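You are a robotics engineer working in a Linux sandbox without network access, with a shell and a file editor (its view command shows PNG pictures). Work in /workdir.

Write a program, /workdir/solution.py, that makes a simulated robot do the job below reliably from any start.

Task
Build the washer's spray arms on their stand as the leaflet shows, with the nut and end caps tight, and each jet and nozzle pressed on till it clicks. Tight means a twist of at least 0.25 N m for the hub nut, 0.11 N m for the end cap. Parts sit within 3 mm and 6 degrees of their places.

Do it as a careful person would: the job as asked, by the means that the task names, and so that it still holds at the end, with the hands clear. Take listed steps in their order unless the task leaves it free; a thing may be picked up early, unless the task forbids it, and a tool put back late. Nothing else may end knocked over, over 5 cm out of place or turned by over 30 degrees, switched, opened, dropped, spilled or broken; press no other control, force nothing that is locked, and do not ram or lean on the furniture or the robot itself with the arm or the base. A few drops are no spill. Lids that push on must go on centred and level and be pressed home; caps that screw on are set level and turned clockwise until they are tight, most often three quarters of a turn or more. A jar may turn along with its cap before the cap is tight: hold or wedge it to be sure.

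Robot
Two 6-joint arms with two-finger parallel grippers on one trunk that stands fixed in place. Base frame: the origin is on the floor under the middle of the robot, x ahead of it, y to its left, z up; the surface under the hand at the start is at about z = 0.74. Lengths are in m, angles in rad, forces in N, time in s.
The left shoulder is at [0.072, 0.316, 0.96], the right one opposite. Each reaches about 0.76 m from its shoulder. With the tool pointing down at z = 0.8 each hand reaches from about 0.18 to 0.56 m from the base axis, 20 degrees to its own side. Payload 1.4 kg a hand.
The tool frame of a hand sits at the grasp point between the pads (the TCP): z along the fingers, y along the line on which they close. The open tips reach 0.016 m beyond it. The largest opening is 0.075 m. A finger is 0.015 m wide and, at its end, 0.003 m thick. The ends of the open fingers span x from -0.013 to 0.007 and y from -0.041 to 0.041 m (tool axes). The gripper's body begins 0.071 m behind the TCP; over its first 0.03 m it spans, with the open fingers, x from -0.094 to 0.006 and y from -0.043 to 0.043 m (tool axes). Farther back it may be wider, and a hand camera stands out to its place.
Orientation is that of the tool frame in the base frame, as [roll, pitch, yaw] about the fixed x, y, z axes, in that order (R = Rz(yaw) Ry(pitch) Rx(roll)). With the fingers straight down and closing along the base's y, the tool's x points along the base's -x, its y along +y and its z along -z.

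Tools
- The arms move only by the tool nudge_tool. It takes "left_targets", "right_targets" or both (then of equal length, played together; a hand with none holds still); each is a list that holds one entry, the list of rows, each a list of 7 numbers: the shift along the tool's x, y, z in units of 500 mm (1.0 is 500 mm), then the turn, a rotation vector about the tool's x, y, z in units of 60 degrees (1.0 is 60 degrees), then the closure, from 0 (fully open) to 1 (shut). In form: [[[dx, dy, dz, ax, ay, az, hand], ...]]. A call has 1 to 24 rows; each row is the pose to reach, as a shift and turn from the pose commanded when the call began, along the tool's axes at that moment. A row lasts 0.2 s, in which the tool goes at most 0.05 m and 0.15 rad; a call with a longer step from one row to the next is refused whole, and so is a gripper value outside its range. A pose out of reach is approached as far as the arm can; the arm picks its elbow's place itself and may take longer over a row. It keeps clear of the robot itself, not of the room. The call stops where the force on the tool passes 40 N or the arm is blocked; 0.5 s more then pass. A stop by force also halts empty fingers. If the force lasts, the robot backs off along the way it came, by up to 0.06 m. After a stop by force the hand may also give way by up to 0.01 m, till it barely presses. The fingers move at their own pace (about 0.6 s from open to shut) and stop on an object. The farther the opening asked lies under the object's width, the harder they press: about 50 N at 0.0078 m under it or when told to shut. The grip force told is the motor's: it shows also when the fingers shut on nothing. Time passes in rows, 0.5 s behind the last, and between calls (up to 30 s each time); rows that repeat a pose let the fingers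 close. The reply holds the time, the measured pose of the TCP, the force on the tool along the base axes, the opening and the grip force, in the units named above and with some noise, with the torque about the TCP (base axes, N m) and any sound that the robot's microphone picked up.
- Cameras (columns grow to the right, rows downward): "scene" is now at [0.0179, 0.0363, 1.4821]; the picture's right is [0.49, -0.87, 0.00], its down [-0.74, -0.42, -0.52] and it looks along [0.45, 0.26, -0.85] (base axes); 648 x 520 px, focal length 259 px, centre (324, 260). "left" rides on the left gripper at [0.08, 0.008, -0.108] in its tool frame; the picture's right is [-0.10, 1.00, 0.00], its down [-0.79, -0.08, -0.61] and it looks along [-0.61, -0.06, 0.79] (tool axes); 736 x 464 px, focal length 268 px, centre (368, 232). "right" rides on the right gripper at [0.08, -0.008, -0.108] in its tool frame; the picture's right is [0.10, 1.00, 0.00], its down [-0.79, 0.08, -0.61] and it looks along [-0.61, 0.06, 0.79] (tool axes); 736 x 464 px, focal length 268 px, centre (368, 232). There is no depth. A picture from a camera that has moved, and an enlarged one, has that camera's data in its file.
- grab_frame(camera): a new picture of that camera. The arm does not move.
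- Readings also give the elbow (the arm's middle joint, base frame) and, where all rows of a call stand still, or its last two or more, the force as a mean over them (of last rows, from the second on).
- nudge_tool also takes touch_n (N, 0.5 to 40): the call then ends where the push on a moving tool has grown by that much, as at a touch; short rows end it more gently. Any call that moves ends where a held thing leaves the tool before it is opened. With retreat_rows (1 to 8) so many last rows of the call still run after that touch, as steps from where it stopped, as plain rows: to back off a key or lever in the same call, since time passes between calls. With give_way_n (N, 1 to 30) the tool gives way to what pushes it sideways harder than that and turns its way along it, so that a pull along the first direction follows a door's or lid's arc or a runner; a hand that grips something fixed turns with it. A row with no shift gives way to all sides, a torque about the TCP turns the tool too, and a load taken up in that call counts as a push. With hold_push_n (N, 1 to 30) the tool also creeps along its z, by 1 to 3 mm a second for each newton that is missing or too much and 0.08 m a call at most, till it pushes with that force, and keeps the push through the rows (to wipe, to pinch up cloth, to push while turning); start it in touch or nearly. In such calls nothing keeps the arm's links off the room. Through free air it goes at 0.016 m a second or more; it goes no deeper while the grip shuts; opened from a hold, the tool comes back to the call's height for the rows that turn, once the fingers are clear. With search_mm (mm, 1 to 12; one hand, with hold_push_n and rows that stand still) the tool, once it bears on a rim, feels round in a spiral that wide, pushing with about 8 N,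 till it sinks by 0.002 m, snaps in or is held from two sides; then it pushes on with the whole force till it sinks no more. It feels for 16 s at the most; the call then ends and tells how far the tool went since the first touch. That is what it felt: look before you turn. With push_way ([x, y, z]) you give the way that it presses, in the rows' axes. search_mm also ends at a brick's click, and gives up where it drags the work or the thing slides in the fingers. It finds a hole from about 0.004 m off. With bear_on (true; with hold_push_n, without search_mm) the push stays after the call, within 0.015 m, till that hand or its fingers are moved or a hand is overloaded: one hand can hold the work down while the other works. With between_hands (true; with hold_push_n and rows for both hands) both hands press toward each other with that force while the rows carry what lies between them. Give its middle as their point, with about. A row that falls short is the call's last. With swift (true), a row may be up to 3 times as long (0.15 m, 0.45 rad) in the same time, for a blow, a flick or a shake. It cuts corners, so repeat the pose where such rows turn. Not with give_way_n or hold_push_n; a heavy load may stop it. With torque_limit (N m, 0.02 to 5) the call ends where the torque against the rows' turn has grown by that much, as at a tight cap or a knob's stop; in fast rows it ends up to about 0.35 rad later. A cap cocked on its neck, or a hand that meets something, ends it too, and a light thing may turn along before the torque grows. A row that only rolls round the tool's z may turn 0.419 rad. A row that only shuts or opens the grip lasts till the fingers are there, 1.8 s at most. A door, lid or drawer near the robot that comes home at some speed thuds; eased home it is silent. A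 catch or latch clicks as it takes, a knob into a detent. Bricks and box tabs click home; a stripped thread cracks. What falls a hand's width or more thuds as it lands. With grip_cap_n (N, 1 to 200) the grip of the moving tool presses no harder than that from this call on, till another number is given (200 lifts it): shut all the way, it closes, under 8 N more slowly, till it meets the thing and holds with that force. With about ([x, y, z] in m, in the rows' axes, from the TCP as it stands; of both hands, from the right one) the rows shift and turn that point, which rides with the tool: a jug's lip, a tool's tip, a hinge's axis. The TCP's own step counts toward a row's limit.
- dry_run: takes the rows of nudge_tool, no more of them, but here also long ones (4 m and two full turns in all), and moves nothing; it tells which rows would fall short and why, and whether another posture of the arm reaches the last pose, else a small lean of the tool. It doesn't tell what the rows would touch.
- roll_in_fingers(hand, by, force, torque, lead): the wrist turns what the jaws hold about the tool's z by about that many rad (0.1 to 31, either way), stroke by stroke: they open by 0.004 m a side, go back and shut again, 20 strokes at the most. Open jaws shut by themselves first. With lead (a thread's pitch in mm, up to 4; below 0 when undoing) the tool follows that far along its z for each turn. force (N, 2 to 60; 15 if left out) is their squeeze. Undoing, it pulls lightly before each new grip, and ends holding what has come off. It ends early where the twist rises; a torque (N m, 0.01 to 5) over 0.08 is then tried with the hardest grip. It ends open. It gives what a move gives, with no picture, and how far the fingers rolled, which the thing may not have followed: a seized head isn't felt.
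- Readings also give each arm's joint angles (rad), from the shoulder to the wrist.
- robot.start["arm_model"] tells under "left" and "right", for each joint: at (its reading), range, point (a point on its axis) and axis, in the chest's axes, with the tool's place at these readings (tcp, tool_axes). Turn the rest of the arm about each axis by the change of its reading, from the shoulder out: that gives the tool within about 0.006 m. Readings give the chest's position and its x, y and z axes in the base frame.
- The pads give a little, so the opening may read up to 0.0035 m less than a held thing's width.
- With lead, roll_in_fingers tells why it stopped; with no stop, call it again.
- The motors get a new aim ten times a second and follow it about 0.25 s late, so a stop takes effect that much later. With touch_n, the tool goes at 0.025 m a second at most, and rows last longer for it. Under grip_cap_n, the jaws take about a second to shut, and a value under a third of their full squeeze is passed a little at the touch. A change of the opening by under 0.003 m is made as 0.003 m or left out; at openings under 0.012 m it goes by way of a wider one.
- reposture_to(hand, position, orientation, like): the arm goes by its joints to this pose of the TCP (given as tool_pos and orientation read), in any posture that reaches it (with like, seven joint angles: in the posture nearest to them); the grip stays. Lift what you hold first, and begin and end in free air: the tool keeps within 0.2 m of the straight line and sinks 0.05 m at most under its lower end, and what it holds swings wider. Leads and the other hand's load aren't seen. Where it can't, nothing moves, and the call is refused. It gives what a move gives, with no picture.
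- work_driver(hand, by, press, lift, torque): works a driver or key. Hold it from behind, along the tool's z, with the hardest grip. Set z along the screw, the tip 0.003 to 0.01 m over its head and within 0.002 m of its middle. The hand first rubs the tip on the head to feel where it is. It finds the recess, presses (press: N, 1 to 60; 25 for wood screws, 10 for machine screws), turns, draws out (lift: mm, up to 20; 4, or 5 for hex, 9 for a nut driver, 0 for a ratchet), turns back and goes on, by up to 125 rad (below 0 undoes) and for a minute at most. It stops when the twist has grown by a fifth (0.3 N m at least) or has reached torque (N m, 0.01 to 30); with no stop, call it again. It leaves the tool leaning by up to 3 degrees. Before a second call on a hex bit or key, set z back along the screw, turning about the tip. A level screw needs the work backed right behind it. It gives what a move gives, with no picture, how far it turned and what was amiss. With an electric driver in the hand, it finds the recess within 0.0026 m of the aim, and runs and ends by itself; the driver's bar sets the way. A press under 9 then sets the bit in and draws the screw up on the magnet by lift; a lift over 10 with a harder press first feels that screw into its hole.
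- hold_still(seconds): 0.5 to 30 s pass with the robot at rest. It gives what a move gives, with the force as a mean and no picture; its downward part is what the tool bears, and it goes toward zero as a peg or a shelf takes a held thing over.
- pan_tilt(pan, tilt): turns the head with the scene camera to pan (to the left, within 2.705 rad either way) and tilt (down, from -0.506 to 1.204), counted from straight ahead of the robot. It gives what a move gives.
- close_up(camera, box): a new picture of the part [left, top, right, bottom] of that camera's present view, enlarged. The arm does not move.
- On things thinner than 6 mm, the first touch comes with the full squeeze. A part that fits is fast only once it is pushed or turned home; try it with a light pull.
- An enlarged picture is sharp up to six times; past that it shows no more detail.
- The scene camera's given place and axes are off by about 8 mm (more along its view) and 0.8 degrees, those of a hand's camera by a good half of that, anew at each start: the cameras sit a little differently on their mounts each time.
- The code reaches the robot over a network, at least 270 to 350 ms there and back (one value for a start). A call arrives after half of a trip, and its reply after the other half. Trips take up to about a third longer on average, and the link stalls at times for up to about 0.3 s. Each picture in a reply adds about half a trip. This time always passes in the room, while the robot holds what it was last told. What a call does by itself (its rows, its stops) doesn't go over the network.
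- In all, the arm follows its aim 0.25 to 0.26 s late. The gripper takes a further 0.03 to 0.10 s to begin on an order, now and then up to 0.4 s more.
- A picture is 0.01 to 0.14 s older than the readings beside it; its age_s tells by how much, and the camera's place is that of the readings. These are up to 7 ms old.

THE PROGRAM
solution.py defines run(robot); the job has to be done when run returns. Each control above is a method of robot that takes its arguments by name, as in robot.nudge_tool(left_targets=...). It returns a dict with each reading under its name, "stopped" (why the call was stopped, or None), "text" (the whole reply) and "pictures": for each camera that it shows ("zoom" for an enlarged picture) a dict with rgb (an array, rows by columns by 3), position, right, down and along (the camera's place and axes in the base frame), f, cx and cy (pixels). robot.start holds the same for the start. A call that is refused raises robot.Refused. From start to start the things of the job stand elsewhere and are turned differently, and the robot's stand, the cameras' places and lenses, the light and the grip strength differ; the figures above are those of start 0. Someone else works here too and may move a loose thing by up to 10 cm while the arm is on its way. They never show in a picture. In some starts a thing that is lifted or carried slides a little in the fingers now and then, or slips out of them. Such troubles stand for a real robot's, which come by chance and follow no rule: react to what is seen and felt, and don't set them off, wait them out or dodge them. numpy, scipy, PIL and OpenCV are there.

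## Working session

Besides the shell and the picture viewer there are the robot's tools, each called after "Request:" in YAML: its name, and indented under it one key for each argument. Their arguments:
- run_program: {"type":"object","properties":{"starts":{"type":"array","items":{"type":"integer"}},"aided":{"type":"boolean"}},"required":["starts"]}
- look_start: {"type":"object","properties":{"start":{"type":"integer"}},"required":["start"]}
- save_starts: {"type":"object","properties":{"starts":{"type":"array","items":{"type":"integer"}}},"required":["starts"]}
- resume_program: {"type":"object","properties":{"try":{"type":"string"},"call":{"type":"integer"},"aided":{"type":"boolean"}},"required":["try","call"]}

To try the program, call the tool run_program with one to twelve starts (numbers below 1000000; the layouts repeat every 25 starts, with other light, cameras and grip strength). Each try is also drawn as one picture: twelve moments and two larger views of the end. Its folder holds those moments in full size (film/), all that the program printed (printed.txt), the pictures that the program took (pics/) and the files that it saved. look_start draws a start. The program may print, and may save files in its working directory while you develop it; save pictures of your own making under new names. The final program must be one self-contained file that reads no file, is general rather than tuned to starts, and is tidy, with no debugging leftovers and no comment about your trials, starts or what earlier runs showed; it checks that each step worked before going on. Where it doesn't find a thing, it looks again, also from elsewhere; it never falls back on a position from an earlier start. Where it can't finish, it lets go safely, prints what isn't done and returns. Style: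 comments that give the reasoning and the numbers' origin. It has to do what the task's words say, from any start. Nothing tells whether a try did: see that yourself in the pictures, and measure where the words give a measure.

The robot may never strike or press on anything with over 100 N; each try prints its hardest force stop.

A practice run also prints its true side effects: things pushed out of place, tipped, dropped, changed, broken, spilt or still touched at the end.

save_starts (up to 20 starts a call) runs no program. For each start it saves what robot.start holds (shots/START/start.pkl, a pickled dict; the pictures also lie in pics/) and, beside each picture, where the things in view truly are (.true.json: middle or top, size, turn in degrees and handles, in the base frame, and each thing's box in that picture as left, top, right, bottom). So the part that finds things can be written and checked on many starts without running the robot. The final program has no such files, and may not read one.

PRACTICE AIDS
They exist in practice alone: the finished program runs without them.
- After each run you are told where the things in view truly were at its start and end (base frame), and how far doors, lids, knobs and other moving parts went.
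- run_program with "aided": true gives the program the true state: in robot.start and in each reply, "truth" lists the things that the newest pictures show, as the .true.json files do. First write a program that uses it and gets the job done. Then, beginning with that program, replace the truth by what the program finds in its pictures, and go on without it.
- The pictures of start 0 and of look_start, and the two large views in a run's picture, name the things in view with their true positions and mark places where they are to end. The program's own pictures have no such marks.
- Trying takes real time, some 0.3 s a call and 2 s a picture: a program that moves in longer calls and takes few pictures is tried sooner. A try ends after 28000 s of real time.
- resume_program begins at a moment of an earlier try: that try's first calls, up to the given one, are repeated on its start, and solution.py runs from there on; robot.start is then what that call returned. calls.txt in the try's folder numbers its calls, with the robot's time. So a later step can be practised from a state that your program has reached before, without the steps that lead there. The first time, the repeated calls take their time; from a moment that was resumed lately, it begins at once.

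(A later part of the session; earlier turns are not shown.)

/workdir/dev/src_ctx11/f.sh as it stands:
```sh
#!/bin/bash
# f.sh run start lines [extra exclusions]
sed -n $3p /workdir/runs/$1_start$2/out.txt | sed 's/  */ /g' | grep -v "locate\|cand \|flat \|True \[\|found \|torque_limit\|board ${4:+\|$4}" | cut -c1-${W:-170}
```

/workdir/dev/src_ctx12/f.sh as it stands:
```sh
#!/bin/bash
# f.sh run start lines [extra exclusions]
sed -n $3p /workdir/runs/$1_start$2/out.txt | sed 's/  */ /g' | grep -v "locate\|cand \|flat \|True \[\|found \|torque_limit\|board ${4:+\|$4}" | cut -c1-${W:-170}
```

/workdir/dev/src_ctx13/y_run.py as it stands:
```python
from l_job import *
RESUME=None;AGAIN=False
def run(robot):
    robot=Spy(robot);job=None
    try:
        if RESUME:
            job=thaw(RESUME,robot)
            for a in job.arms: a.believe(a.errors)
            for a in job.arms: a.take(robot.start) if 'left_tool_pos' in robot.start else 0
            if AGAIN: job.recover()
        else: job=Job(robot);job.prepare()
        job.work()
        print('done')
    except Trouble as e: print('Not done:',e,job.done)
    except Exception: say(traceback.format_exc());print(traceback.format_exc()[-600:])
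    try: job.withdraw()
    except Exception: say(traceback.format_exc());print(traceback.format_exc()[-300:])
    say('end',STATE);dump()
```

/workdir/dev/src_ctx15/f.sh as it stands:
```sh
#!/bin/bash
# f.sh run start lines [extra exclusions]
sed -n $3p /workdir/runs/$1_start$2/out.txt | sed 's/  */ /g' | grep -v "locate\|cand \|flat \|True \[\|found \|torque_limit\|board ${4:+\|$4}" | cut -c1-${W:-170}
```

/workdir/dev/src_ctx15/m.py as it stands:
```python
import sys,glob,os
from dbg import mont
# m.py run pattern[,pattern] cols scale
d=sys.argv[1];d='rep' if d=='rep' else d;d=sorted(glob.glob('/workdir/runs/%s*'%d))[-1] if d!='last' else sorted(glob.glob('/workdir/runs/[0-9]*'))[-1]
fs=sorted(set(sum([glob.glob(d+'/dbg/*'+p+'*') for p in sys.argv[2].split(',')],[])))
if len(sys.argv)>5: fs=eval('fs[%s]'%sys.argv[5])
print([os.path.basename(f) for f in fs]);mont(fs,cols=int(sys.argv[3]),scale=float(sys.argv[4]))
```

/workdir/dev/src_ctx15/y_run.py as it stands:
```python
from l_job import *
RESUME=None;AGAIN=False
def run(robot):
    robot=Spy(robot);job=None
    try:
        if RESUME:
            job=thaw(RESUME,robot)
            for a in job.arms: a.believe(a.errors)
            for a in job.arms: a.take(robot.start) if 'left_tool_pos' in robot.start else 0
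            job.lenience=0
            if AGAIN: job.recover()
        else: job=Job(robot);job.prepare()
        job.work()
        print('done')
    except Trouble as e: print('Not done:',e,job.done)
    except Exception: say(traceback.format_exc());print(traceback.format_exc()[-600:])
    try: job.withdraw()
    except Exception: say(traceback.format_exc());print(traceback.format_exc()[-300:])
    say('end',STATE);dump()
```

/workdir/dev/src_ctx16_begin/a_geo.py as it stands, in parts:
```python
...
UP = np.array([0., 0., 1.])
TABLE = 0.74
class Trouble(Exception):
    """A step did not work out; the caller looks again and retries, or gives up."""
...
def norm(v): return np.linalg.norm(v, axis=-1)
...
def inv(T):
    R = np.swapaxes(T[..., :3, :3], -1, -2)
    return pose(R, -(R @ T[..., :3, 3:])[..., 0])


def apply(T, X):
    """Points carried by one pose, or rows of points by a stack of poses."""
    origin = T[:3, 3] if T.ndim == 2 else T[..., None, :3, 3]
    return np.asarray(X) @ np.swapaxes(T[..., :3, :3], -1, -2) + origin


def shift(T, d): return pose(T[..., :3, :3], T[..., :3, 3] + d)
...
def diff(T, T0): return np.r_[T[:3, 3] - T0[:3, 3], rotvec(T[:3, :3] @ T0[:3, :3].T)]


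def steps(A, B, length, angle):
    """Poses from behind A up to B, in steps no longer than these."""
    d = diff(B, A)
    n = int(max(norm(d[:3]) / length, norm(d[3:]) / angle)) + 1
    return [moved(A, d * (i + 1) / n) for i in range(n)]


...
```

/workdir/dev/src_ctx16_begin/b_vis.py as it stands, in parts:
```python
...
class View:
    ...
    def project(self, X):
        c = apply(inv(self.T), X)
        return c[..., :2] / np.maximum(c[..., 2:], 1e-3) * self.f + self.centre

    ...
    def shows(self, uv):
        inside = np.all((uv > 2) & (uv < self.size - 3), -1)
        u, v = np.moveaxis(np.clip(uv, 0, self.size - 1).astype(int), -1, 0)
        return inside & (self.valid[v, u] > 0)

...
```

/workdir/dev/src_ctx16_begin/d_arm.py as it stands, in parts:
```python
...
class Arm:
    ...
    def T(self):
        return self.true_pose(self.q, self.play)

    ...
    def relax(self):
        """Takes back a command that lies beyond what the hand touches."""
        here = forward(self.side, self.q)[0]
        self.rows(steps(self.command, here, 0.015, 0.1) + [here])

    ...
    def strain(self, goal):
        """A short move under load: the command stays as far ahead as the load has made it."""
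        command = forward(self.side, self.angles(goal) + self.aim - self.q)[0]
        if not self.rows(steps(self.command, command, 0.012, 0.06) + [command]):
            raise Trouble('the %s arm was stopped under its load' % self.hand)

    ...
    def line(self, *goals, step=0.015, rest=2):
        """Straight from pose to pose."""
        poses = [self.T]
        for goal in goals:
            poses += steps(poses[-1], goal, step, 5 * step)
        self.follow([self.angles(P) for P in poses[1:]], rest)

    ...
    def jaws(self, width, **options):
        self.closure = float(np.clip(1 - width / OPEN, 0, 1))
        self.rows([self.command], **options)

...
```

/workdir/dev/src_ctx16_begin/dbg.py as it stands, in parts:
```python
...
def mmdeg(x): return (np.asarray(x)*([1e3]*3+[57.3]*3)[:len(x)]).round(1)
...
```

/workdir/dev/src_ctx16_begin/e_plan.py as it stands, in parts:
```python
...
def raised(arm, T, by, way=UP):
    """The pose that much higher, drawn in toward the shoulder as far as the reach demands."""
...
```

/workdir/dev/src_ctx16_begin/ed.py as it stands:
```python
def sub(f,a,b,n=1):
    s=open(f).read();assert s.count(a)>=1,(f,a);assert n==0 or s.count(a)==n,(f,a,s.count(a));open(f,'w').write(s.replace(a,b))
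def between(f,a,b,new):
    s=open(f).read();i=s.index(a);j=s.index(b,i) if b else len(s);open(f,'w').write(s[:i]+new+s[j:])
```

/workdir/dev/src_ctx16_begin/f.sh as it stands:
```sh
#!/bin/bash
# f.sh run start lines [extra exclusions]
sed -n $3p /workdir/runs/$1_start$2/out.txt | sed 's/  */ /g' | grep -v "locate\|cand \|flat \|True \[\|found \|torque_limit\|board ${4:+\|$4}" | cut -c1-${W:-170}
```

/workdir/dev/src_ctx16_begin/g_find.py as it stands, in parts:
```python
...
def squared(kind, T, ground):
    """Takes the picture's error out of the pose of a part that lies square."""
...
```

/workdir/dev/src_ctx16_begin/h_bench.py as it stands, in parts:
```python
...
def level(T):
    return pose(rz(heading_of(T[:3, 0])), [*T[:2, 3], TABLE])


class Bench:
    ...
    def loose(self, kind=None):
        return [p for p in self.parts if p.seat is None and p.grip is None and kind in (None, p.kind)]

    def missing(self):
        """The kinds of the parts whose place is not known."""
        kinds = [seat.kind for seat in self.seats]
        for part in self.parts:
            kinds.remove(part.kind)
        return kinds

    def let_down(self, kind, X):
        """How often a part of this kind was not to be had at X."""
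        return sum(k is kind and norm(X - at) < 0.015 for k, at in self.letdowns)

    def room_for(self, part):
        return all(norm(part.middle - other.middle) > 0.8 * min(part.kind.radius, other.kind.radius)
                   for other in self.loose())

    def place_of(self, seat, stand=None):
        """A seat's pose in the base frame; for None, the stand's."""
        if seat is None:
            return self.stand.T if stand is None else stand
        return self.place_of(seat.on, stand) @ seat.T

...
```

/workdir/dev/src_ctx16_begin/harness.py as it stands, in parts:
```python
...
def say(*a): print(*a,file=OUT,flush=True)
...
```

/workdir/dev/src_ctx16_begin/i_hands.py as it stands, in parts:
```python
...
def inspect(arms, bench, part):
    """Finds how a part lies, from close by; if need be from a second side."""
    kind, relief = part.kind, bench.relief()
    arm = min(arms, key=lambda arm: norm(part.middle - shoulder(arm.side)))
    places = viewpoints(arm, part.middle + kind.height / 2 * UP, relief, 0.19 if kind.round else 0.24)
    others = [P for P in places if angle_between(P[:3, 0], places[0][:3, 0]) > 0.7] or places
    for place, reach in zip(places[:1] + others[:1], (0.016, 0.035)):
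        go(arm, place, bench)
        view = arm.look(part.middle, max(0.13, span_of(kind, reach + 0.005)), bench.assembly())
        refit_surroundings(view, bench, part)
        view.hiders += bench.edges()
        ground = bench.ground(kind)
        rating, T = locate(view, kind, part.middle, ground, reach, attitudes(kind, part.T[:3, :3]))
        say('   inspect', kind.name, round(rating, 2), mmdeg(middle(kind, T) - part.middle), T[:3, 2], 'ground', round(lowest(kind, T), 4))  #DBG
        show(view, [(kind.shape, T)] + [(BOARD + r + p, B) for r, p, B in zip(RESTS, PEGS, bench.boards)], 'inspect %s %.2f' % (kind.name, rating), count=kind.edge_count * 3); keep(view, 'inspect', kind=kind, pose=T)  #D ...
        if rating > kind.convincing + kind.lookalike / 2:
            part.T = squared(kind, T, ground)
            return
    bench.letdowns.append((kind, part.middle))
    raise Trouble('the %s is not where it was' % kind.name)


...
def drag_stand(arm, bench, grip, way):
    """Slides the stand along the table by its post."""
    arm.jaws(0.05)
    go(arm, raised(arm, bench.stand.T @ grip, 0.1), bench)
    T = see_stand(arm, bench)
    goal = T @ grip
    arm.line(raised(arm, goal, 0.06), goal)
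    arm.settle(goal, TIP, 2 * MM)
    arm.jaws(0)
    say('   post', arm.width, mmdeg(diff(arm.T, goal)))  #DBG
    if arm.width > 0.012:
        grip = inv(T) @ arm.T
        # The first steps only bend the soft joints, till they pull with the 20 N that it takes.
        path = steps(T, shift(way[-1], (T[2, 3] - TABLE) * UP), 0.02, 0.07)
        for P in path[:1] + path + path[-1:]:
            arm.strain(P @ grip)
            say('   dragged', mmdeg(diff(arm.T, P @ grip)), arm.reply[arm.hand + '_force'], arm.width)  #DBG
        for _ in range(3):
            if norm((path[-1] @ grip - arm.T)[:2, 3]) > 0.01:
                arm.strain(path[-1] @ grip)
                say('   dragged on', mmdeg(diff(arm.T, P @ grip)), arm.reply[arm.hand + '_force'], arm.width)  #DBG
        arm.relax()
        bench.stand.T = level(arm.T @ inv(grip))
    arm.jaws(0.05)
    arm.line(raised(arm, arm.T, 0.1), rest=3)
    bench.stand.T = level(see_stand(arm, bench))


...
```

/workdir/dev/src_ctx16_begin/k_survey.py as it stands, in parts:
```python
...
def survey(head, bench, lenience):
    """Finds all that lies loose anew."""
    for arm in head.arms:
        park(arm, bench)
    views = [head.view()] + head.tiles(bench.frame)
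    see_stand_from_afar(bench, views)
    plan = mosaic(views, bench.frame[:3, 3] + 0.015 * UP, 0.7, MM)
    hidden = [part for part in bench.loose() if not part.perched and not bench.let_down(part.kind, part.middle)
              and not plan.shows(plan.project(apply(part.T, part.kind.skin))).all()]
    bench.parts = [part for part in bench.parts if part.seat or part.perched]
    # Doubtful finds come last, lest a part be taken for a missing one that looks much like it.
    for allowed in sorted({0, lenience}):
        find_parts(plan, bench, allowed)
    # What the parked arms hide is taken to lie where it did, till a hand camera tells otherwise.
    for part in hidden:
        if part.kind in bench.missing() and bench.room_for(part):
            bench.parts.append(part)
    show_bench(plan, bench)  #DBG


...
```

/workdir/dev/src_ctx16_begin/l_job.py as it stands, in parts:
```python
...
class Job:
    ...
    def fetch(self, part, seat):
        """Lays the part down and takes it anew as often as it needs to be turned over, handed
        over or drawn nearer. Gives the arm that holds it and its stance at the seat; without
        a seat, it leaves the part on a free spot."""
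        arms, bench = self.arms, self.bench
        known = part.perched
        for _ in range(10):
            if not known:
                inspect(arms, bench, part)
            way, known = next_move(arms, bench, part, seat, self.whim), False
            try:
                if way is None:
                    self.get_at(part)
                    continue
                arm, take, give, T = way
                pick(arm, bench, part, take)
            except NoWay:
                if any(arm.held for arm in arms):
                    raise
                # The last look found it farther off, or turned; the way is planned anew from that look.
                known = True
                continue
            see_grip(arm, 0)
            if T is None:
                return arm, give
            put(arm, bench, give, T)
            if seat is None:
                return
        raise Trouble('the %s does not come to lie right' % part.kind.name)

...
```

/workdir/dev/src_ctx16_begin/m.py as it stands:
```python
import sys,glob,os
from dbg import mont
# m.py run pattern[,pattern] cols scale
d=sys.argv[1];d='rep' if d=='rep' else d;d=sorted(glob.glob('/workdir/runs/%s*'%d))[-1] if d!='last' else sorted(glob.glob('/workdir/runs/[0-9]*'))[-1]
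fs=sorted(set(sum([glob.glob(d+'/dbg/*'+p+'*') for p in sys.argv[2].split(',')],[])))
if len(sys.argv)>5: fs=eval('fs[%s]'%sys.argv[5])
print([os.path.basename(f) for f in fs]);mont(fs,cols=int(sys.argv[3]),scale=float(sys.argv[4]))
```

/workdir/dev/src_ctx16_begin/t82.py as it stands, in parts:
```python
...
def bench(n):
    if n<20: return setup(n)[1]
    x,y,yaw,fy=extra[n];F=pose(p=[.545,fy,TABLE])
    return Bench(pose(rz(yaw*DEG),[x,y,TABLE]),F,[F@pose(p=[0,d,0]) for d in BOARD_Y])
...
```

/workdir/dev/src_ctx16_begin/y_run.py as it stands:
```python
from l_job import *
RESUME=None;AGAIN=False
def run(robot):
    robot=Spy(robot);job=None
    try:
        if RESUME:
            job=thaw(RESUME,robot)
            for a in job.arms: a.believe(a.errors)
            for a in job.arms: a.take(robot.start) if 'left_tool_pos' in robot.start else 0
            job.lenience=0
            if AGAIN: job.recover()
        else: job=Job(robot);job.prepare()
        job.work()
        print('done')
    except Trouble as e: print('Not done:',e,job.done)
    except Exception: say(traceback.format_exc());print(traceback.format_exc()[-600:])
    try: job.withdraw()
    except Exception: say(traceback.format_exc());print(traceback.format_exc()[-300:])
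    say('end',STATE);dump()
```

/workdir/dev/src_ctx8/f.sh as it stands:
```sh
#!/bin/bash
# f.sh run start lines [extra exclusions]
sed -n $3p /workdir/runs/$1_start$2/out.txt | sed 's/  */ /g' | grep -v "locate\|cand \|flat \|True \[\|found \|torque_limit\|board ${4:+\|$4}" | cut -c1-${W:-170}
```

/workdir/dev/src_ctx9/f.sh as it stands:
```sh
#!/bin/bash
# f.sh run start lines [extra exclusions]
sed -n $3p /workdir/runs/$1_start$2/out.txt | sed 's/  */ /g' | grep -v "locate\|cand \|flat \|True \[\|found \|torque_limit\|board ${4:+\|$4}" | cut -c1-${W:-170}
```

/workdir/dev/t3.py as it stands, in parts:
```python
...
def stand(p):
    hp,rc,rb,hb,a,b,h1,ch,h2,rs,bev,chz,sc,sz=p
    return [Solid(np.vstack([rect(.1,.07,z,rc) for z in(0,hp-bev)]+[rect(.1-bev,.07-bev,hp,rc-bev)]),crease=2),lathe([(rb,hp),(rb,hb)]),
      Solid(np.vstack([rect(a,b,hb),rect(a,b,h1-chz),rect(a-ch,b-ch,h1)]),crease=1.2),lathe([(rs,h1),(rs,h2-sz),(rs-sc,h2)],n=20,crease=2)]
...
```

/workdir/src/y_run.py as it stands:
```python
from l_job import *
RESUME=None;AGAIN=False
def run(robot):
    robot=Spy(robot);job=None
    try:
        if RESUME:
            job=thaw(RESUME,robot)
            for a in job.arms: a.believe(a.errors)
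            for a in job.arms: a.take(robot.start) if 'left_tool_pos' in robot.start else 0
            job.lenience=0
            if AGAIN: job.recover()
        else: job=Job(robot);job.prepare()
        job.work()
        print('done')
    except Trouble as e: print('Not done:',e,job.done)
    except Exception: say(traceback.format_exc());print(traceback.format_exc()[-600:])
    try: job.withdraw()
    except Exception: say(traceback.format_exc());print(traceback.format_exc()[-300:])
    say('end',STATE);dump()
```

```bash
cd /workdir/src; python m.py 050_start58 inspect_bearing 2 0.8 0:4; cat c_parts.py | sed -n 1,200p | grep -n "class Kind" -A45
```

```text
['0174_018_inspect_bearing_ring_0.53.jpg', '0176_020_inspect_bearing_ring_0.54.jpg', '0188_023_inspect_bearing_ring_0.60.jpg', '0190_025_inspect_bearing_ring_0.61.jpg']
6:class Kind:
7-    def __init__(self, name, shape, width, height, bite, tint=None, length=None, kg=0.):
8-        self.name, self.shape, self.tint, self.kg = name, shape, tint, kg
9-        self.width, self.height = width * MM, height * MM     # where the fingers take it
10-        self.bite = bite * MM                                 # fingertips above its underside
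11-        self.round = length is None
12-        self.radius = (width if self.round else length) / 2 * MM
13-        self.most_tilt = np.pi if self.round else 35 * DEG     # past that the camera meets an arm's end
14-        self.reversible = name in ('bearing ring', 'spacer', 'thrust washer')
15-        self.convincing = 0.62 if self.round else 0.38      # a rating that chance edges do not reach
16-        # Plain shapes are mimicked by other parts and by shadows, so they have to rate that much higher.
17-        margins = {'bearing ring': 0.22, 'thrust washer': 0.14, 'hub nut': 0.06, 'end cap': 0.03}
18-        self.lookalike = margins.get(name, 0) if self.round else 0.08
19-        self.edge_count = 240 if self.round else 800
20-        self.points = np.vstack([piece.points for piece in shape])
21-        along = np.linspace(-1, 1, 15) * self.radius
22-        self.skin = self.points[::3] if self.round else np.array(
23-            [(x, y * self.width / 2, z * self.height) for x in along for y in (-1, 1) for z in (0, 1)])
24-        keel = np.outer(np.linspace(-1, 1, 41), [self.radius, 0, 0])       # an arm may lie on a rest anywhere along it
25-        self.feet = self.points if self.round else np.vstack([self.points, keel])
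26-
27-
28-def blade(root, root_width, tip, tip_width, corner, height, side):
29-    """One wing of a spray arm: tapered, with round corners, its edges filleted by 3 mm."""
30-    a, layers = np.linspace(0, np.pi / 2, 5), []
31-    for z, inset in ((0, 3), (0.9, 0.9), (3, 0), (height - 3, 0), (height - 0.9, 0.9), (height, 3)):
32-        r, w = corner - inset, root_width / 2 - inset
33-        arc = np.c_[tip - corner + r * np.cos(a), tip_width / 2 - corner + r * np.sin(a), np.full(len(a), z)]
34-        half = np.vstack([arc, [root, w, z]])
35-        layers += [half, half * [1, -1, 1]]
36-    return Solid(np.vstack(layers) * [side, 1, 1] * MM, crease=2, weight=0.4)
37-
38-
39-def spout(x, r, bore, foot, top):
40-    """A nipple or a threaded neck on an arm, chamfered by 1 mm."""
41-    return [lathe((r, foot), (r, top - 1.05), (r - 1.05, top), x=x, n=20), Rim(circle(bore, top, x, 20), weight=3)]
42-
43-
44-def plug(r):
45-    """A jet or a nozzle: a chamfered top with a small bore, a groove, and the socket underneath."""
46-    return [lathe((r, 0), (r, 14.6), (r - 2, 18), crease=0.7), Rim(circle(1.75, 18, n=16)),
47-            Rim(circle(r, 9), 0, 1, False), Rim(circle(r - 2.9 if r > 9 else r - 2.3, 0), -1, 1)]
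48-
49-
50-def hoop(r, bore, height):
51-    return [lathe((r, 0), (r, height)), Rim(circle(bore, height), 1, 1, False), Rim(circle(bore, 0), -1, 1, False)]
```

View /workdir/pics/a.png

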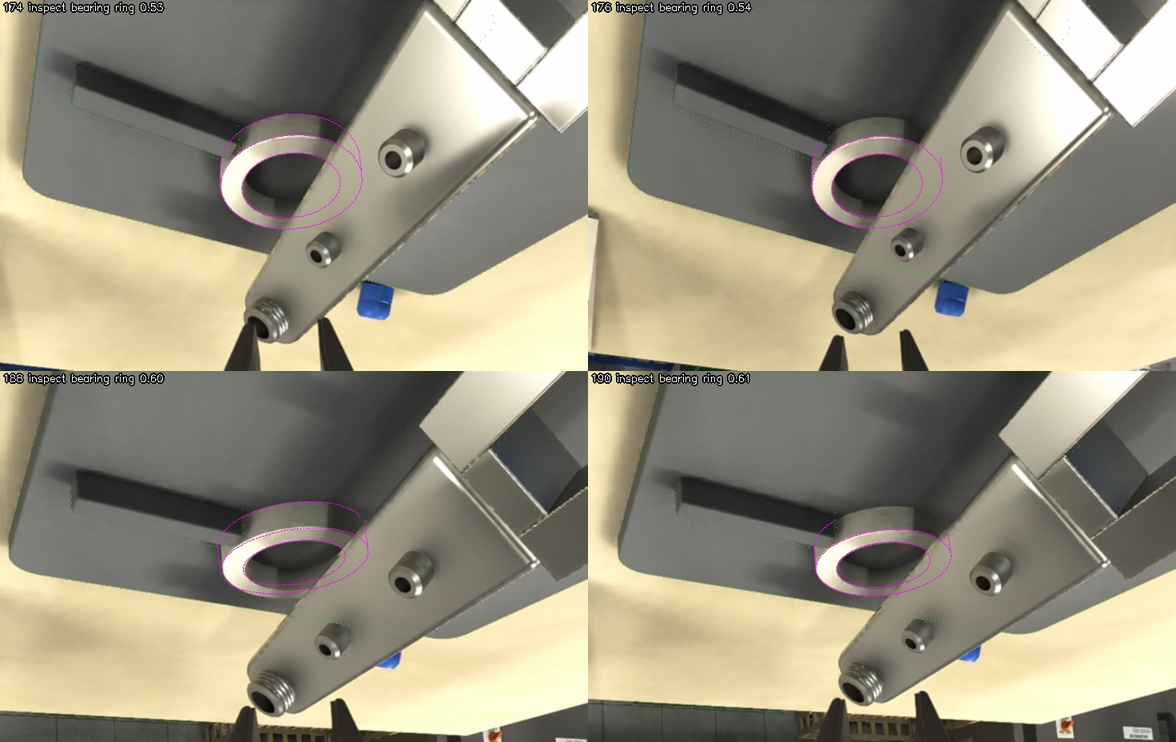

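```bash
cd /workdir/src; cat > /tmp/e.py <<'EOF'
from ed import *
sub('h_bench.py','''    def place_of(self, seat, stand=None):''','''    def cover(self, part):
        """A loose spray arm that lies over a small part, or None."""
        for other in self.loose():
            apart = norm((apply(other.T, other.kind.feet) - part.middle)[:, :2]).min()
            if part.kind.round and not other.kind.round and apart < (part.kind.width + other.kind.width) / 2:
                return other

    def place_of(self, seat, stand=None):''')
sub('i_hands.py','''"""Finds how a part lies, from close by; if need be from a second side."""''','''"""Finds how a part lies, from close by; if need be from a second side. Gives whether it is there."""''')
sub('i_hands.py','''            part.T = squared(kind, T, ground)
            return
    bench.letdowns.append((kind, part.middle))
    raise Trouble('the %s is not where it was' % kind.name)
''','''            part.T = squared(kind, T, ground)
            return True
    return False
''')
sub('l_job.py','''            if not known:
                inspect(arms, bench, part)
''','''            if not known and not inspect(arms, bench, part):
                if not bench.cover(part):
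                    bench.letdowns.append((part.kind, part.middle))
                    raise Trouble('the %s is not where it was' % part.kind.name)
                self.fetch(bench.cover(part), None)
                continue
''')
sub('k_survey.py','''    hidden = [part for part in bench.loose() if not part.perched and not bench.let_down(part.kind, part.middle)
              and not plan.shows(plan.project(apply(part.T, part.kind.skin))).all()]
''','''    former = [part for part in bench.loose() if not part.perched and not bench.let_down(part.kind, part.middle)]
''')
sub('k_survey.py','''    # What the parked arms hide is taken to lie where it did, till a hand camera tells otherwise.
    for part in hidden:
        if part.kind in bench.missing() and bench.room_for(part):
''','''    # What the robot or a spray arm hides is taken to lie where it did, till a hand camera tells otherwise.
    for part in former:
        hidden = bench.cover(part) or not plan.shows(plan.project(apply(part.T, part.kind.skin))).all()
        if hidden and part.kind in bench.missing() and bench.room_for(part):
''')
between('i_hands.py','''    if arm.width > 0.012:
        grip = inv(T) @ arm.T''','''    arm.jaws(0.05)
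    arm.line(raised(arm, arm.T, 0.1), rest=3)''','''    grip, path = inv(T) @ arm.T, steps(T, shift(way[-1], (T[2, 3] - TABLE) * UP), 0.02, 0.07)
    # The first steps only bend the soft joints, till they pull with the 20 N that it takes; the last
    # ones make up for their lag. Fingers much closer than the post's 20 mm have lost it.
    for i, P in enumerate(path[:1] + path + 4 * path[-1:]):
        if arm.width < 0.012 or i > len(path) + 1 and norm((P @ grip - arm.T)[:2, 3]) < 0.01:
            break
        bench.stand.T = level(arm.T @ inv(grip))
        arm.strain(P @ grip)
        say('   dragged', mmdeg(diff(arm.T, P @ grip)), arm.reply[arm.hand + '_force'], arm.width)  #DBG
    arm.relax()
    if arm.width >= 0.012:
        bench.stand.T = level(arm.T @ inv(grip))
''')
EOF
cat ed.py; PYTHONPATH=. python /tmp/e.py; sed -n '/^def drag_stand/,/^def see_stand/p' i_hands.py; grep -n "def strain" -A14 d_arm.py; grep -n "def relax" -A10 d_arm.py; grep -n "^STAND" -A3 c_parts.py; grep -n "def shows" -A8 b_vis.py
```

```text
def sub(f,a,b,n=1):
    s=open(f).read();assert s.count(a)>=1,(f,a);assert n==0 or s.count(a)==n,(f,a,s.count(a));open(f,'w').write(s.replace(a,b))
def between(f,a,b,new):
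    s=open(f).read();i=s.index(a);j=s.index(b,i) if b else len(s);open(f,'w').write(s[:i]+new+s[j:])
def drag_stand(arm, bench, grip, way):
    """Slides the stand along the table by its post."""
    arm.jaws(0.05)
    go(arm, raised(arm, bench.stand.T @ grip, 0.1), bench)
    T = see_stand(arm, bench)
    goal = T @ grip
    arm.line(raised(arm, goal, 0.06), goal)
    arm.settle(goal, TIP, 2 * MM)
    arm.jaws(0)
    say('   post', arm.width, mmdeg(diff(arm.T, goal)))  #DBG
    grip, path = inv(T) @ arm.T, steps(T, shift(way[-1], (T[2, 3] - TABLE) * UP), 0.02, 0.07)
    # The first steps only bend the soft joints, till they pull with the 20 N that it takes; the last
    # ones make up for their lag. Fingers much closer than the post's 20 mm have lost it.
    for i, P in enumerate(path[:1] + path + 4 * path[-1:]):
        if arm.width < 0.012 or i > len(path) + 1 and norm((P @ grip - arm.T)[:2, 3]) < 0.01:
            break
        bench.stand.T = level(arm.T @ inv(grip))
        arm.strain(P @ grip)
        say('   dragged', mmdeg(diff(arm.T, P @ grip)), arm.reply[arm.hand + '_force'], arm.width)  #DBG
    arm.relax()
    if arm.width >= 0.012:
        bench.stand.T = level(arm.T @ inv(grip))
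    arm.jaws(0.05)
    arm.line(raised(arm, arm.T, 0.1), rest=3)
    bench.stand.T = level(see_stand(arm, bench))


def see_stand(arm, bench):
264:    def strain(self, goal):
265-        """A short move under load: the command stays as far ahead as the load has made it."""
266-        command = forward(self.side, self.angles(goal) + self.aim - self.q)[0]
267-        if not self.rows(steps(self.command, command, 0.012, 0.06) + [command]):
268-            raise Trouble('the %s arm was stopped under its load' % self.hand)
269-
270-    def sweep(self, start, end, bulge):
271-        """The angles of `swing`, as far apart as one row can go."""
272-        for n in itertools.count(2):
273-            path = swing(start, end, bulge, n)
274-            P = np.array([forward(self.side, q)[0] for q in path])
275-            E = inv(P[:-1]) @ P[1:]
276-            if norm(E[:, :3, 3]).max() < 0.046 and norm(rotvec(E[:, :3, :3])).max() < 0.138:
277-                return list(path[1:])
278-
208:    def relax(self):
209-        """Takes back a command that lies beyond what the hand touches."""
210-        here = forward(self.side, self.q)[0]
211-        self.rows(steps(self.command, here, 0.015, 0.1) + [here])
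212-
213-    def rows(self, poses, **options):
214-        """Plays commanded poses. Gives whether they all ran."""
215-        for i in range(0, len(poses), 24):
216-            offsets = [diff(inv(self.command) @ P, np.eye(4)) for P in poses[i:i + 24]]
217-            table = [[*(d[:3] / 0.5).tolist(), *(d[3:] / (60 * DEG)).tolist(), self.closure] for d in offsets]
218-            reply = self.call('nudge_tool', **{self.hand + '_targets': [table]}, **options)
57:STAND = Kind('stand', [
58-    stack(oblong(100, 70, 3.5, 15), oblong(100, 70, 13.2, 15), oblong(99, 69, 14.2, 14), crease=2),
59-    lathe((25.2, 14.2), (25.2, 39.4)),
60-    stack(oblong(14, 9, 40), oblong(14, 9, 97.3), oblong(11.6, 6.6, 101.4), crease=1.2),
114:    def shows(self, uv):
115-        inside = np.all((uv > 2) & (uv < self.size - 3), -1)
116-        u, v = np.moveaxis(np.clip(uv, 0, self.size - 1).astype(int), -1, 0)
117-        return inside & (self.valid[v, u] > 0)
118-
119-    def patch(self, X, half, grain, along=None):
120-        """What a camera at the same place would show round X, with `grain` metres a pixel: aimed
121-        at X, or along a given way. Straight down gives a plan, in which sizes are true."""
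122-        along = unit(X - self.eye) if along is None else along
```

```bash
cd /workdir/src; sed -i "s/than the post's 20 mm have lost it/than the post's 18 mm have lost it/" i_hands.py; sed -i "s|^CASES=.*|CASES=[('050_start58/ck/0172.pkl',False,2)]|" y_res.py; ./mk.sh y_res.py; ls /workdir/runs | tail -3; ls /workdir; cat mk.sh
```

```text
050_start64
050_start68
rep
__pycache__
dev
pics
runs
shots
solution.py
src
start0
#!/bin/bash
cd /workdir/src; ./build.sh [a-p]_*.py harness.py "$@"
```

```bash
ls /workdir/runs/050_start58; sed -n 168,174p /workdir/runs/050_start58/calls.txt | cut -c1-120
```

```text
calls.txt
ck
dbg
film
film.png
log.pkl
out.txt
pics
printed.txt
solution.py
trails.pkl
views
168 430.5 s grab_frame
169 435.5 s nudge_tool
170 436.5 s reposture_to
171 441.4 s nudge_tool
172 441.7 s grab_frame
173 446.1 s nudge_tool
174 446.4 s close_up
```

Request:
resume_program:
  try: "050_start58"
  call: 172
  aided: true

```text
start 58: the program ran to its end; ended at 646 s after 105 calls; force stops 0; side effects: none; picture: runs/051_start58/film.png
truly, at the start (base frame, m): arm stand middle [0.513, -0.08, 0.802], turned -150.0 degrees; bearing ring middle [0.662, 0.191, 0.752], turned 64.0 degrees; wash arm middle [0.55, 0.117, 0.772], turned 177.0 degrees; arm spacer middle [0.708, -0.39, 0.757], turned -94.0 degrees; rinse arm middle [0.545, -0.332, 0.768], turned 0.0 degrees; thrust washer middle [0.506, -0.462, 0.76], turned -90.0 degrees; hub nut middle [0.383, -0.472, 0.758], turned -12.0 degrees; end cap middle [0.41, 0.27, 0.757], turned -90.0 degrees; end cap middle [0.475, 0.27, 0.757], turned -90.0 degrees; wash jet middle [0.358, 0.256, 0.752], turned 31.0 degrees; wash jet middle [0.47, 0.205, 0.757], turned -90.0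 degrees; wash jet middle [0.53, 0.205, 0.757], turned -90.0 degrees; wash jet middle [0.732, 0.287, 0.752], turned -21.0 degrees; rinse nozzle middle [0.363, -0.323, 0.749], turned -52.0 degrees; rinse nozzle middle [0.486, -0.378, 0.757], turned -87.0 degrees; rinse nozzle middle [0.551, -0.418, 0.757], turned -14.0 degrees
truly, at the end (base frame, m): arm stand middle [0.34, -0.061, 0.802], turned -124.0 degrees; bearing ring middle [0.34, -0.06, 0.784], turned -26.0 degrees; wash arm middle [0.341, -0.061, 0.804], turned -124.0 degrees; arm spacer middle [0.708, -0.39, 0.757], turned -94.0 degrees; rinse arm middle [0.545, -0.332, 0.768], turned 0.0 degrees; thrust washer middle [0.506, -0.462, 0.76], turned -90.0 degrees; hub nut middle [0.383, -0.472, 0.758], turned -12.0 degrees; end cap middle [0.41, 0.27, 0.757], turned -90.0 degrees; end cap middle [0.475, 0.27, 0.757], turned -90.0 degrees; wash jet middle [0.358, 0.257, 0.752], turned 32.0 degrees; wash jet middle [0.47, 0.206, 0.757], turned -88.0 degrees; wash jet middle [0.53, 0.206, 0.757], turned -93.0 degrees; wash jet middle [0.732, 0.287, 0.752], turned -21.0 degrees; rinse nozzle middle [0.363, -0.323, 0.749], turned -52.0 degrees; rinse nozzle middle [0.748, -0.453, 0.749], turned 56.0 degrees
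Setback: no free way for the right arm
done
```

```bash
cd /workdir/src; W=190 ./f.sh 051 58 '1,400' 'poise\|settle\|arm places\|dip ' | head -n 80
```

```text
---- seat 0 bearing ring
 inspect bearing ring 0.53 [ 8.7 3.4 -8.9] [-0.0124 -0.0023 0.9999] ground 0.7471
 inspect bearing ring 0.56 [ 8.6 3.2 -9.8] [-0.0153 0.0037 0.9999] ground 0.7461
 inspect wash arm 0.71 [-1.1 -0.4 1.6] [ 0.0581 -0.6959 0.7158] ground 0.7476
 plan wash arm 5.5 right tilts [56, 35] roomy 0 1 to (array([ 0.54, -0.16, 0.74]), array([0., 0., 1.]))
 hover wash arm 0.65 [ 1.9 0.2 -0. -0. -0.2 -0.4]
 shut 0.0479 54.4 [-0.6 0.1 1. 0.7 0.6 -0. ]
 grip wash arm 0.54 0.66 change [ 2.1 0.5 -1.1 0.2 0.6 0.8] middle [ 2.6 0.5 12.5] width 0.0479
SETBACK no free way for the right arm [('fill', 2651), ('fetch', 2585), ('fetch', 2603), ('put', 1768), ('go', 1598), ('travel', 1002)]
=== checkpoint setback call 193 t 482
 truth [('arm stand', [0.34, -0.061, 0.802], 0), ('bearing ring', [0.662, 0.191, 0.752], 0), ('wash arm', [0.548, 0.185, 0.798], 45), ('arm spacer', [0.708, -0.39, 0.757], 0), ('rinse arm', 
 narrow way 39 0.19 0.19 0
 put [-6.7 -1.3 2.8 -0.4 1. -0.1]
 inspect bearing ring 0.98 [-0.2 -0.1 0.6] [-0.0079 0.0009 1. ] ground 0.7484
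 plan bearing ring 7.6 left tilts [40, 40] roomy 1 1 to None
 hover bearing ring 0.98 [-0.8 0.8 -0.3 -0.2 -0.2 -0.1]
 shut 0.0504 54.0 [ 0. -0.1 0.1 0.1 0.2 -0.6]
 grip bearing ring 0.72 0.78 change [-2.5 -0. -0.3 -0.2 -0.2 0. ] middle [ 1.6 -0. 14.8] width 0.0504
 guide [0.84] [0.92] [ 2.1 0.2 -0. -0.2 0.2 0.2]
 grip bearing ring 0.87 0.82 change [ 1. 0.3 -0.9 0.2 0.2 0.2] middle [ 2.7 0.3 13.8] width 0.0504
 guide [0.81] [0.93] [-1.2 -0.7 0.5 0.1 0. -0.2]
 entered [-1. 1.5 51.3] [-2.0, 1.8, 1.2] 0.0504
 lowered [-0.4 0.1 0.3] [2.5, 0.9, 7.1] 0.0504
 guide [0.82] [0.92] [-1.5 -0.2 0.7 0.1 0.3 -0.1]
 mounted bearing ring 0.95 0 [ 0.6 0.8 -0.4 0. 0.3 0.3] [ 0.83 0.94 0.94 0.95 0.89 0.72 0.58 0.4 0.33 0.28 0.26 0.2 0.11 0.03 -0.04 -0.1 -0.12]
=== checkpoint bearing ring call 241 t 581
---- seat 1 wash arm
 inspect wash arm 0.65 [ 6.5 -1.2 -0.6] [ 0.0092 -0.0162 0.9998] ground 0.7377
 plan wash arm 4.4 right tilts [25, 25] roomy 1 1 to None
 hover wash arm 0.76 [-0.5 0.3 -1.4 -0. -0.2 -0.3]
 shut 0.0479 54.1 [-0.3 0.3 -3.7 0.7 0.9 -0. ]
 grip wash arm 0.59 0.83 change [-0.6 -0.6 -0.7 -0.3 0. 0.2] middle [-1.9 -0.6 8.4] width 0.0479
 guide [0.77] [0.94] [ 2.6 -1.3 0.2 0. 0.1 -0.2]
 grip wash arm 0.58 0.73 change [ 3.2 0.2 1.5 0. 0.2 -0.2] middle [ 1.2 -0.4 9.9] width 0.0477
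 guide [0.97] [1.0] [ 0.1 2.1 0.6 0.1 -0. 0.3]
 entered [-2.2 -1.8 40.3] [-4.1, -3.0, -1.8] 0.0477
 lowered [-0.9 -1.5 1.1] [-1.9, -1.6, -0.4] 0.0477
 guide [0.82] [0.92] [-0.8 0.3 -0.8 -0. 0.1 0.2]
 mounted wash arm 0.72 0 [ 0.4 -0.3 -1.3 0.2 -0.2 0. ] [0.67 0.74 0.74 0.73 0.69 0.62 0.42 0.27 0.14 0.14 0.17 0.18 0.17 0.13 0.14 0.1 0.08]
=== checkpoint wash arm call 275 t 639
end {'n': 277, 'pics': 55, 't': 646.3, 'setbacks': 1}
```

```bash
cd /workdir/src; cat e_plan.py
```

```text
from d_arm import *
# ---------------------------------------------------------------- room for the hand

CELL, CORNER, CELLS = 0.002, np.array([-0.3, -1.0]), (700, 1100)
FRONT, FLANK = 0.165, 0.47      # of the robot's own body, which overhangs the table up to z = 0.885
TRUNK = ([block(-35, 0, 200, 470, 145)], pose(p=TABLE * UP))
# The robot keeps 8 mm off it by its own readings, which may be another 10 mm out.
NEAR_TRUNK = ([block(-35, 0, 218, 485, 160)], TRUNK[1])


def cells(X):
    return (np.asarray(X)[..., :2] - CORNER) / CELL


class Relief:
    """The height of everything on the table, as a map. All of it stands on the table, so a
    hand that is clear somewhere can also get there from straight above."""

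    MARGINS = (0.002, 0.006, 0.012, 0.024)

    def __init__(self, fixed, things):
        self.heights = fixed.copy()
        for shape, T in things:
            for piece in shape:
                if isinstance(piece, Solid):
                    X = apply(T, piece.points)
                    corners = cv2.convexHull(np.rint(cells(X)[:, ::-1]).astype(np.int32))
                    u, v, w, h = cv2.boundingRect(corners)
                    window = self.heights[max(v, 0):v + h, max(u, 0):u + w]
                    layer = cv2.fillConvexPoly(np.zeros_like(window), corners - [max(u, 0), max(v, 0)],
                                               float(X[:, 2].max())) if window.size else 0
                    np.maximum(window, layer, out=window)
        self.widened = {None: self.heights}

    def height(self, X, margin=None):
        """The highest thing within MARGINS[margin] of each point."""
        if margin not in self.widened:
            size = 2 * round(self.MARGINS[margin] / CELL) + 1
            self.widened[margin] = cv2.dilate(self.heights, cv2.getStructuringElement(cv2.MORPH_ELLIPSE, (size, size)))
        i, j = np.moveaxis(np.clip(np.rint(cells(X)).astype(int), 0, np.array(CELLS) - 1), -1, 0)
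        return self.widened[margin][i, j]

    def gap(self, X, margin):
        """The least height of each row of points over it."""
        return (X[..., 2] - self.height(X, margin)).min(-1)


def finger_points(shut, wide):
    """Points on the fingers' edges while they go from wide to shut: near the tips, and above."""
    points = []
    for z in (16, 11, 5, -2, -10, -20, -31, -42, -52, -62):
        back, front, thick = (np.interp(-z, [-f[0] for f in FINGER], [f[k] for f in FINGER]) for k in (1, 2, 3))
        points += [(x, side * y, z) for x in (back, front) + ((0,) if z == 16 else ()) for side in (1, -1)
                   for y in (shut / MM / 2 + 2, wide / MM / 2 + thick)]
    points = np.array(points) * MM
    return points[points[:, 2] > 0], points[points[:, 2] < 0]


# The palm, the camera on its bar, and the wrist motors, in the tool's axes.
BODY = np.array([(x, y, -68) for x in (-95, -70, -45, -22, 0) for y in (-42, -21, 0, 21, 42)]
                + [(x, y, z) for x, z in ((101, -127), (83, -107), (73, -125)) for y in (-22, 0, 22)]
                + [(x, 0, -120) for x in (15, 35, 55)]
                + [(-44 + 62 * np.cos(a), 62 * np.sin(a), z) for z in (-160, -200)
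                   for a in np.arange(12) * np.pi / 6]) * MM


def forearm_points(side, q):
    """Points along the underside of the arm, from the elbow to the wrist."""
    lean, slope = q[..., 1, None], (q[..., 1] + q[..., 2] - KINK)[..., None]
    along = np.linspace(0, FOREARM, 8)
    r = 0.02 + UPPER_ARM * np.sin(lean) + along * np.sin(slope)
    z = UPPER_ARM * np.cos(lean) + along * np.cos(slope) - 0.06
    return np.stack([r * np.cos(q[..., :1]), r * np.sin(q[..., :1]), z], -1) + shoulder(side)


def cramped(side, q, hand, strictness=1.):
    """Whether points of the hand come within 0.085 m of the axis of the arm's own pedestal or upper
    arm (the robot refuses from about 0.065 m on), or hand or forearm near the other arm or the neck."""
    X = (hand - shoulder(side)) @ rz(q[..., 0])
    pedestal = norm(X[..., :2]) ** 2 + np.maximum(X[..., 2], 0) ** 2
    X = (X - [0.02, 0, 0]) @ ry(q[..., 1])
    upper_arm = norm(X[..., :2]) ** 2 + (X[..., 2] - np.clip(X[..., 2], 0, UPPER_ARM)) ** 2
    X = np.concatenate([hand, forearm_points(side, q)], -2)[..., :2]
    others = np.minimum(norm(X - shoulder(-side)[:2]) / 0.16, norm(X) / 0.13)
    return np.minimum(np.sqrt(np.minimum(pedestal, upper_arm)).min(-1) / 0.085, others.min(-1)) < strictness


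def effort(arm, T, relief, shut, wide, upright=True):
    """How awkward each of these poses is for the arm: infinite if out of reach or blocked,
    else growing as the joints near their ends, the hand nears something, or it was stopped there before."""
    q = arm.roughly(T)
    room = leeway(arm.side, q)
    cost = np.full(len(T), np.inf)
    k = room > 0.1
    T, q, room = T[k], q[k], room[k]
    tips, fingers = (apply(T, points) for points in finger_points(shut, wide))
    body = np.concatenate([apply(T, BODY), forearm_points(arm.side, q)], 1)
    # The tips may brush what the part stands on; the rest has to stay above everything.
    blocked = (relief.gap(tips, 0) < -2.2 * MM) | (relief.gap(fingers, 0) < 2 * MM) | (relief.gap(body, 2) < 2 * MM)
    blocked |= cramped(arm.side, q, body[:, :len(BODY)])
    near = (1.0 * (relief.gap(tips, 1) < -2.2 * MM) + 1.0 * (relief.gap(fingers, 1) < 4 * MM)
            + 0.3 * (relief.gap(fingers, 2) < 4 * MM) + 0.7 * (relief.gap(body, 3) < 10 * MM))
    for P in arm.stops:
        near += 3 * ((norm((T - P)[:, :2, 3]) < 0.06) & (angle_between(T[:, :3, 0], P[:3, 0]) < 0.5))
    cost[k] = np.where(blocked, np.inf, 0.2 / room + near + 3 * upright * T[:, 2, 1] ** 2)
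    return cost


def in_sight(relief, eyes, X):
    """Whether nothing stands between each eye and the point X, or between the eye and each point."""
    rays = unit(eyes - X)[:, None] * np.arange(0.03, 0.17, 0.004)[:, None]
    return relief.gap(X[..., None, :] + rays, 1) > 0


def raised(arm, T, by, way=UP):
    """The pose that much higher, drawn in toward the shoulder as far as the reach demands."""
    inward = unit((shoulder(arm.side) - T[:3, 3]) * [1, 1, 0])
    options = shift(T, by * (way + np.linspace(0, 1, 11)[:, None] * inward))
    room = leeway(arm.side, arm.roughly(options))
    enough = room >= min(0.15, leeway(arm.side, arm.roughly(T)), room.max()) - 1e-9
    return options[np.argmax(enough)]


def backed(arm, T, by):
    """As `raised`, but in the plane between the fingers, so that a rolled hand passes the part."""
    return raised(arm, T, by, unit(UP - T[2, 1] * T[:3, 1]))


def within_reach(arm, T, give):
    """A pose at the very end of the reach, drawn in by at most `give` if it is beyond."""
    options = shift(T, np.arange(0, give, MM)[:, None] * unit((shoulder(arm.side) - T[:3, 3]) * [1, 1, 0]))
    inside = leeway(arm.side, arm.roughly(options)) > 0.06
    if not inside.any():
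        raise NoWay('the place is beyond the reach of the %s arm' % arm.hand)
    return options[np.argmax(inside)]


def travel(arm, goal, relief, rest=2):
    """Up, across by the joints, and down; as low as is safe, so that a part that slips out
    does not fall far. Close to the shoulder, the hand may have to swing wide."""
    hand = np.vstack(finger_points(arm.width, arm.width) + (BODY,))
    load = np.zeros((0, 3)) if arm.held is None else apply(arm.held.grip, arm.held.kind.skin)
    start, lifts, ways = arm.T, (0, 0.02, 0.04, 0.07, 0.1, 0.14, 0.19), []
    for bulge, (up, down) in itertools.product((0, 0.3, 0.6), sorted(itertools.product(lifts, lifts), key=sum)):
        a, b = raised(arm, start, up), raised(arm, goal, down)
        ends = arm.roughly(np.array([a, b]))
        if leeway(arm.side, ends).min() < 0.02 or ways and bulge > ways[0][-1]:
            continue
        way = swing(*ends, bulge, 6 + int(np.abs(ends[1] - ends[0]).max() / 0.03))
        T = np.array([arm.true_pose(q, 0) for q in way])
        X = np.concatenate([apply(T, np.vstack([hand, load])), forearm_points(arm.side, way)], 1)
        free = leeway(arm.side, way).min() >= 0.02 and not cramped(arm.side, way, apply(T, BODY), 0.95)[2:-2].any()
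        if free and relief.gap(X[2:-2], 0).min() > 0.004:
            # The full margin cannot be had where the way begins or ends beside something tall.
            close = sum(np.sum(X[..., 2] - relief.height(X, margin) < 0.012) * weight
                        for margin, weight in ((3, 1), (2, 5)))
            ways.append((close, up, down, a, b, bulge))
            if not close:
                break
    if not ways:
        raise NoWay('no free way for the %s arm' % arm.hand)
    close, up, down, a, b, bulge = min(ways, key=first)
    if close or bulge: say('   narrow way', close, up, down, bulge)  #DBG
    rise = [arm.angles(P) for P in steps(start, a, 0.03, 0.1)] if up else [arm.q]
    sink = [arm.angles(P) for P in [b] + (steps(b, goal, 0.025, 0.1) if down else [])]
    # The arm runs a quarter second late, so it waits a row at each corner.
    corner = lambda q, lift: [q] * (2 if lift else 1)
    across = arm.sweep(rise[-1], sink[0], bulge)
    arm.follow(rise + corner(rise[-1], up) + across + corner(sink[0], down) + sink[1:], rest)


# ---------------------------------------------------------------- grips

TILTS = np.arange(-180, 180, 5) * DEG


def grip_pose(kind, tilt):
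    """The tool in the part's frame, `tilt` off its axis. The pads are to cover as much of that
    axis as they can while the corners of the tips, 7 mm to each side, keep off whatever the
    part may stand or lie on."""
    sin, cos = np.sin(tilt), np.cos(tilt)
    height = kind.bite + 7 * MM * abs(sin)
    height = kind.height / 2 if abs(cos) < 0.2 else height if cos > 0 else kind.height - height
    deep = np.sign(sin) * min(6.5 * MM * abs(sin) ** 1.5, kind.radius - 1.5 * MM - 7 * MM * abs(cos))
    R = pointing(0, tilt)
    return pose(R, [deep, 0, height] - R @ TIP)


def opening(kind, roomy):
    return min(kind.width + (0.018 if roomy else 0.009), OPEN)


def spin_level(T):
    """A round part turned about its axis so that its y is level."""
    z = T[:3, 2]
    y = unit(np.cross(UP, z)) if norm(z[:2]) > 1e-3 else np.array([0., 1, 0])
    return pose(np.c_[np.cross(y, z), y, z], T[:3, 3])


def stances(arm, kind, T, relief, extra=None):
    """For each tilt of the grip: the least effort of holding the part where it is at T, the
    tool's pose for it, and whether the fingers may open wide there."""
    turns = np.arange(0, 360, 15) * DEG if kind.round else np.array([0, np.pi])
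    grips = np.array([grip_pose(kind, tilt) for tilt in TILTS])
    P = (spin_level(T) if kind.round else T) @ pose(rz(turns))[None] @ grips[:, None]
    cost = np.full((2,) + P.shape[:2], np.inf)
    k = (P[..., 2, 2] < -np.cos(66 * DEG)) & (np.abs(P[..., 2, 1]) < (0.5 if kind.round else 0.8))
    k &= (np.abs(TILTS) <= kind.most_tilt + 1e-6)[:, None]
    if k.any():
        more = 0 if extra is None else extra(arm, P[k])
        for roomy in (0, 1):
            cost[roomy][k] = effort(arm, P[k], relief, kind.width, opening(kind, roomy)) + more + 0.6 * (1 - roomy)
    spin, rows = cost.min(0).argmin(1), np.arange(len(TILTS))
    return cost.min(0)[rows, spin], P[rows, spin], cost[:, rows, spin].argmin(0)


def viewpoints(arm, X, relief, distance=0.2):
    """Poses from which the hand's camera sees X past the fingertips, the best first."""
    toward = heading_of(X - shoulder(arm.side))
    heading, tilt, far = (a.ravel() for a in np.meshgrid(np.arange(-90, 91, 15) * DEG, np.arange(-15, 50, 10) * DEG,
                                                         distance * np.array([1, 1.2, 1.5, 2])))
    R = pointing(toward + heading, tilt)
    sight = R @ arm.lens[:3, :3] @ unit(np.array([0, -0.36, 1]))
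    T = pose(R, X - sight * far[:, None] - R @ arm.lens[:3, 3])
    cost = effort(arm, T, relief, OPEN, OPEN) + 3 * far / distance + 3 * sight[:, 2] + 0.2 * np.abs(heading)
    cost += 3 * np.maximum(0, 0.35 - angle_between(sight, -UP))      # a slant shows which end is up
    low = relief.gap(apply(T, np.vstack(finger_points(OPEN, OPEN) + (BODY,))), 3) < 0.025
    cost[low | ~in_sight(relief, apply(T, [arm.lens[:3, 3]])[:, 0], X)] = np.inf
    return [T[i] for i in np.argsort(cost) if np.isfinite(cost[i])]
```

```bash
cd /workdir/src; ./mk.sh y_run.py; rm -rf /workdir/dev/src_ctx16_a; cp -r /workdir/src /workdir/dev/src_ctx16_a; df -h /workdir | tail -1
```

```text
/dev/vda        252G   16G   66G  19% /
```

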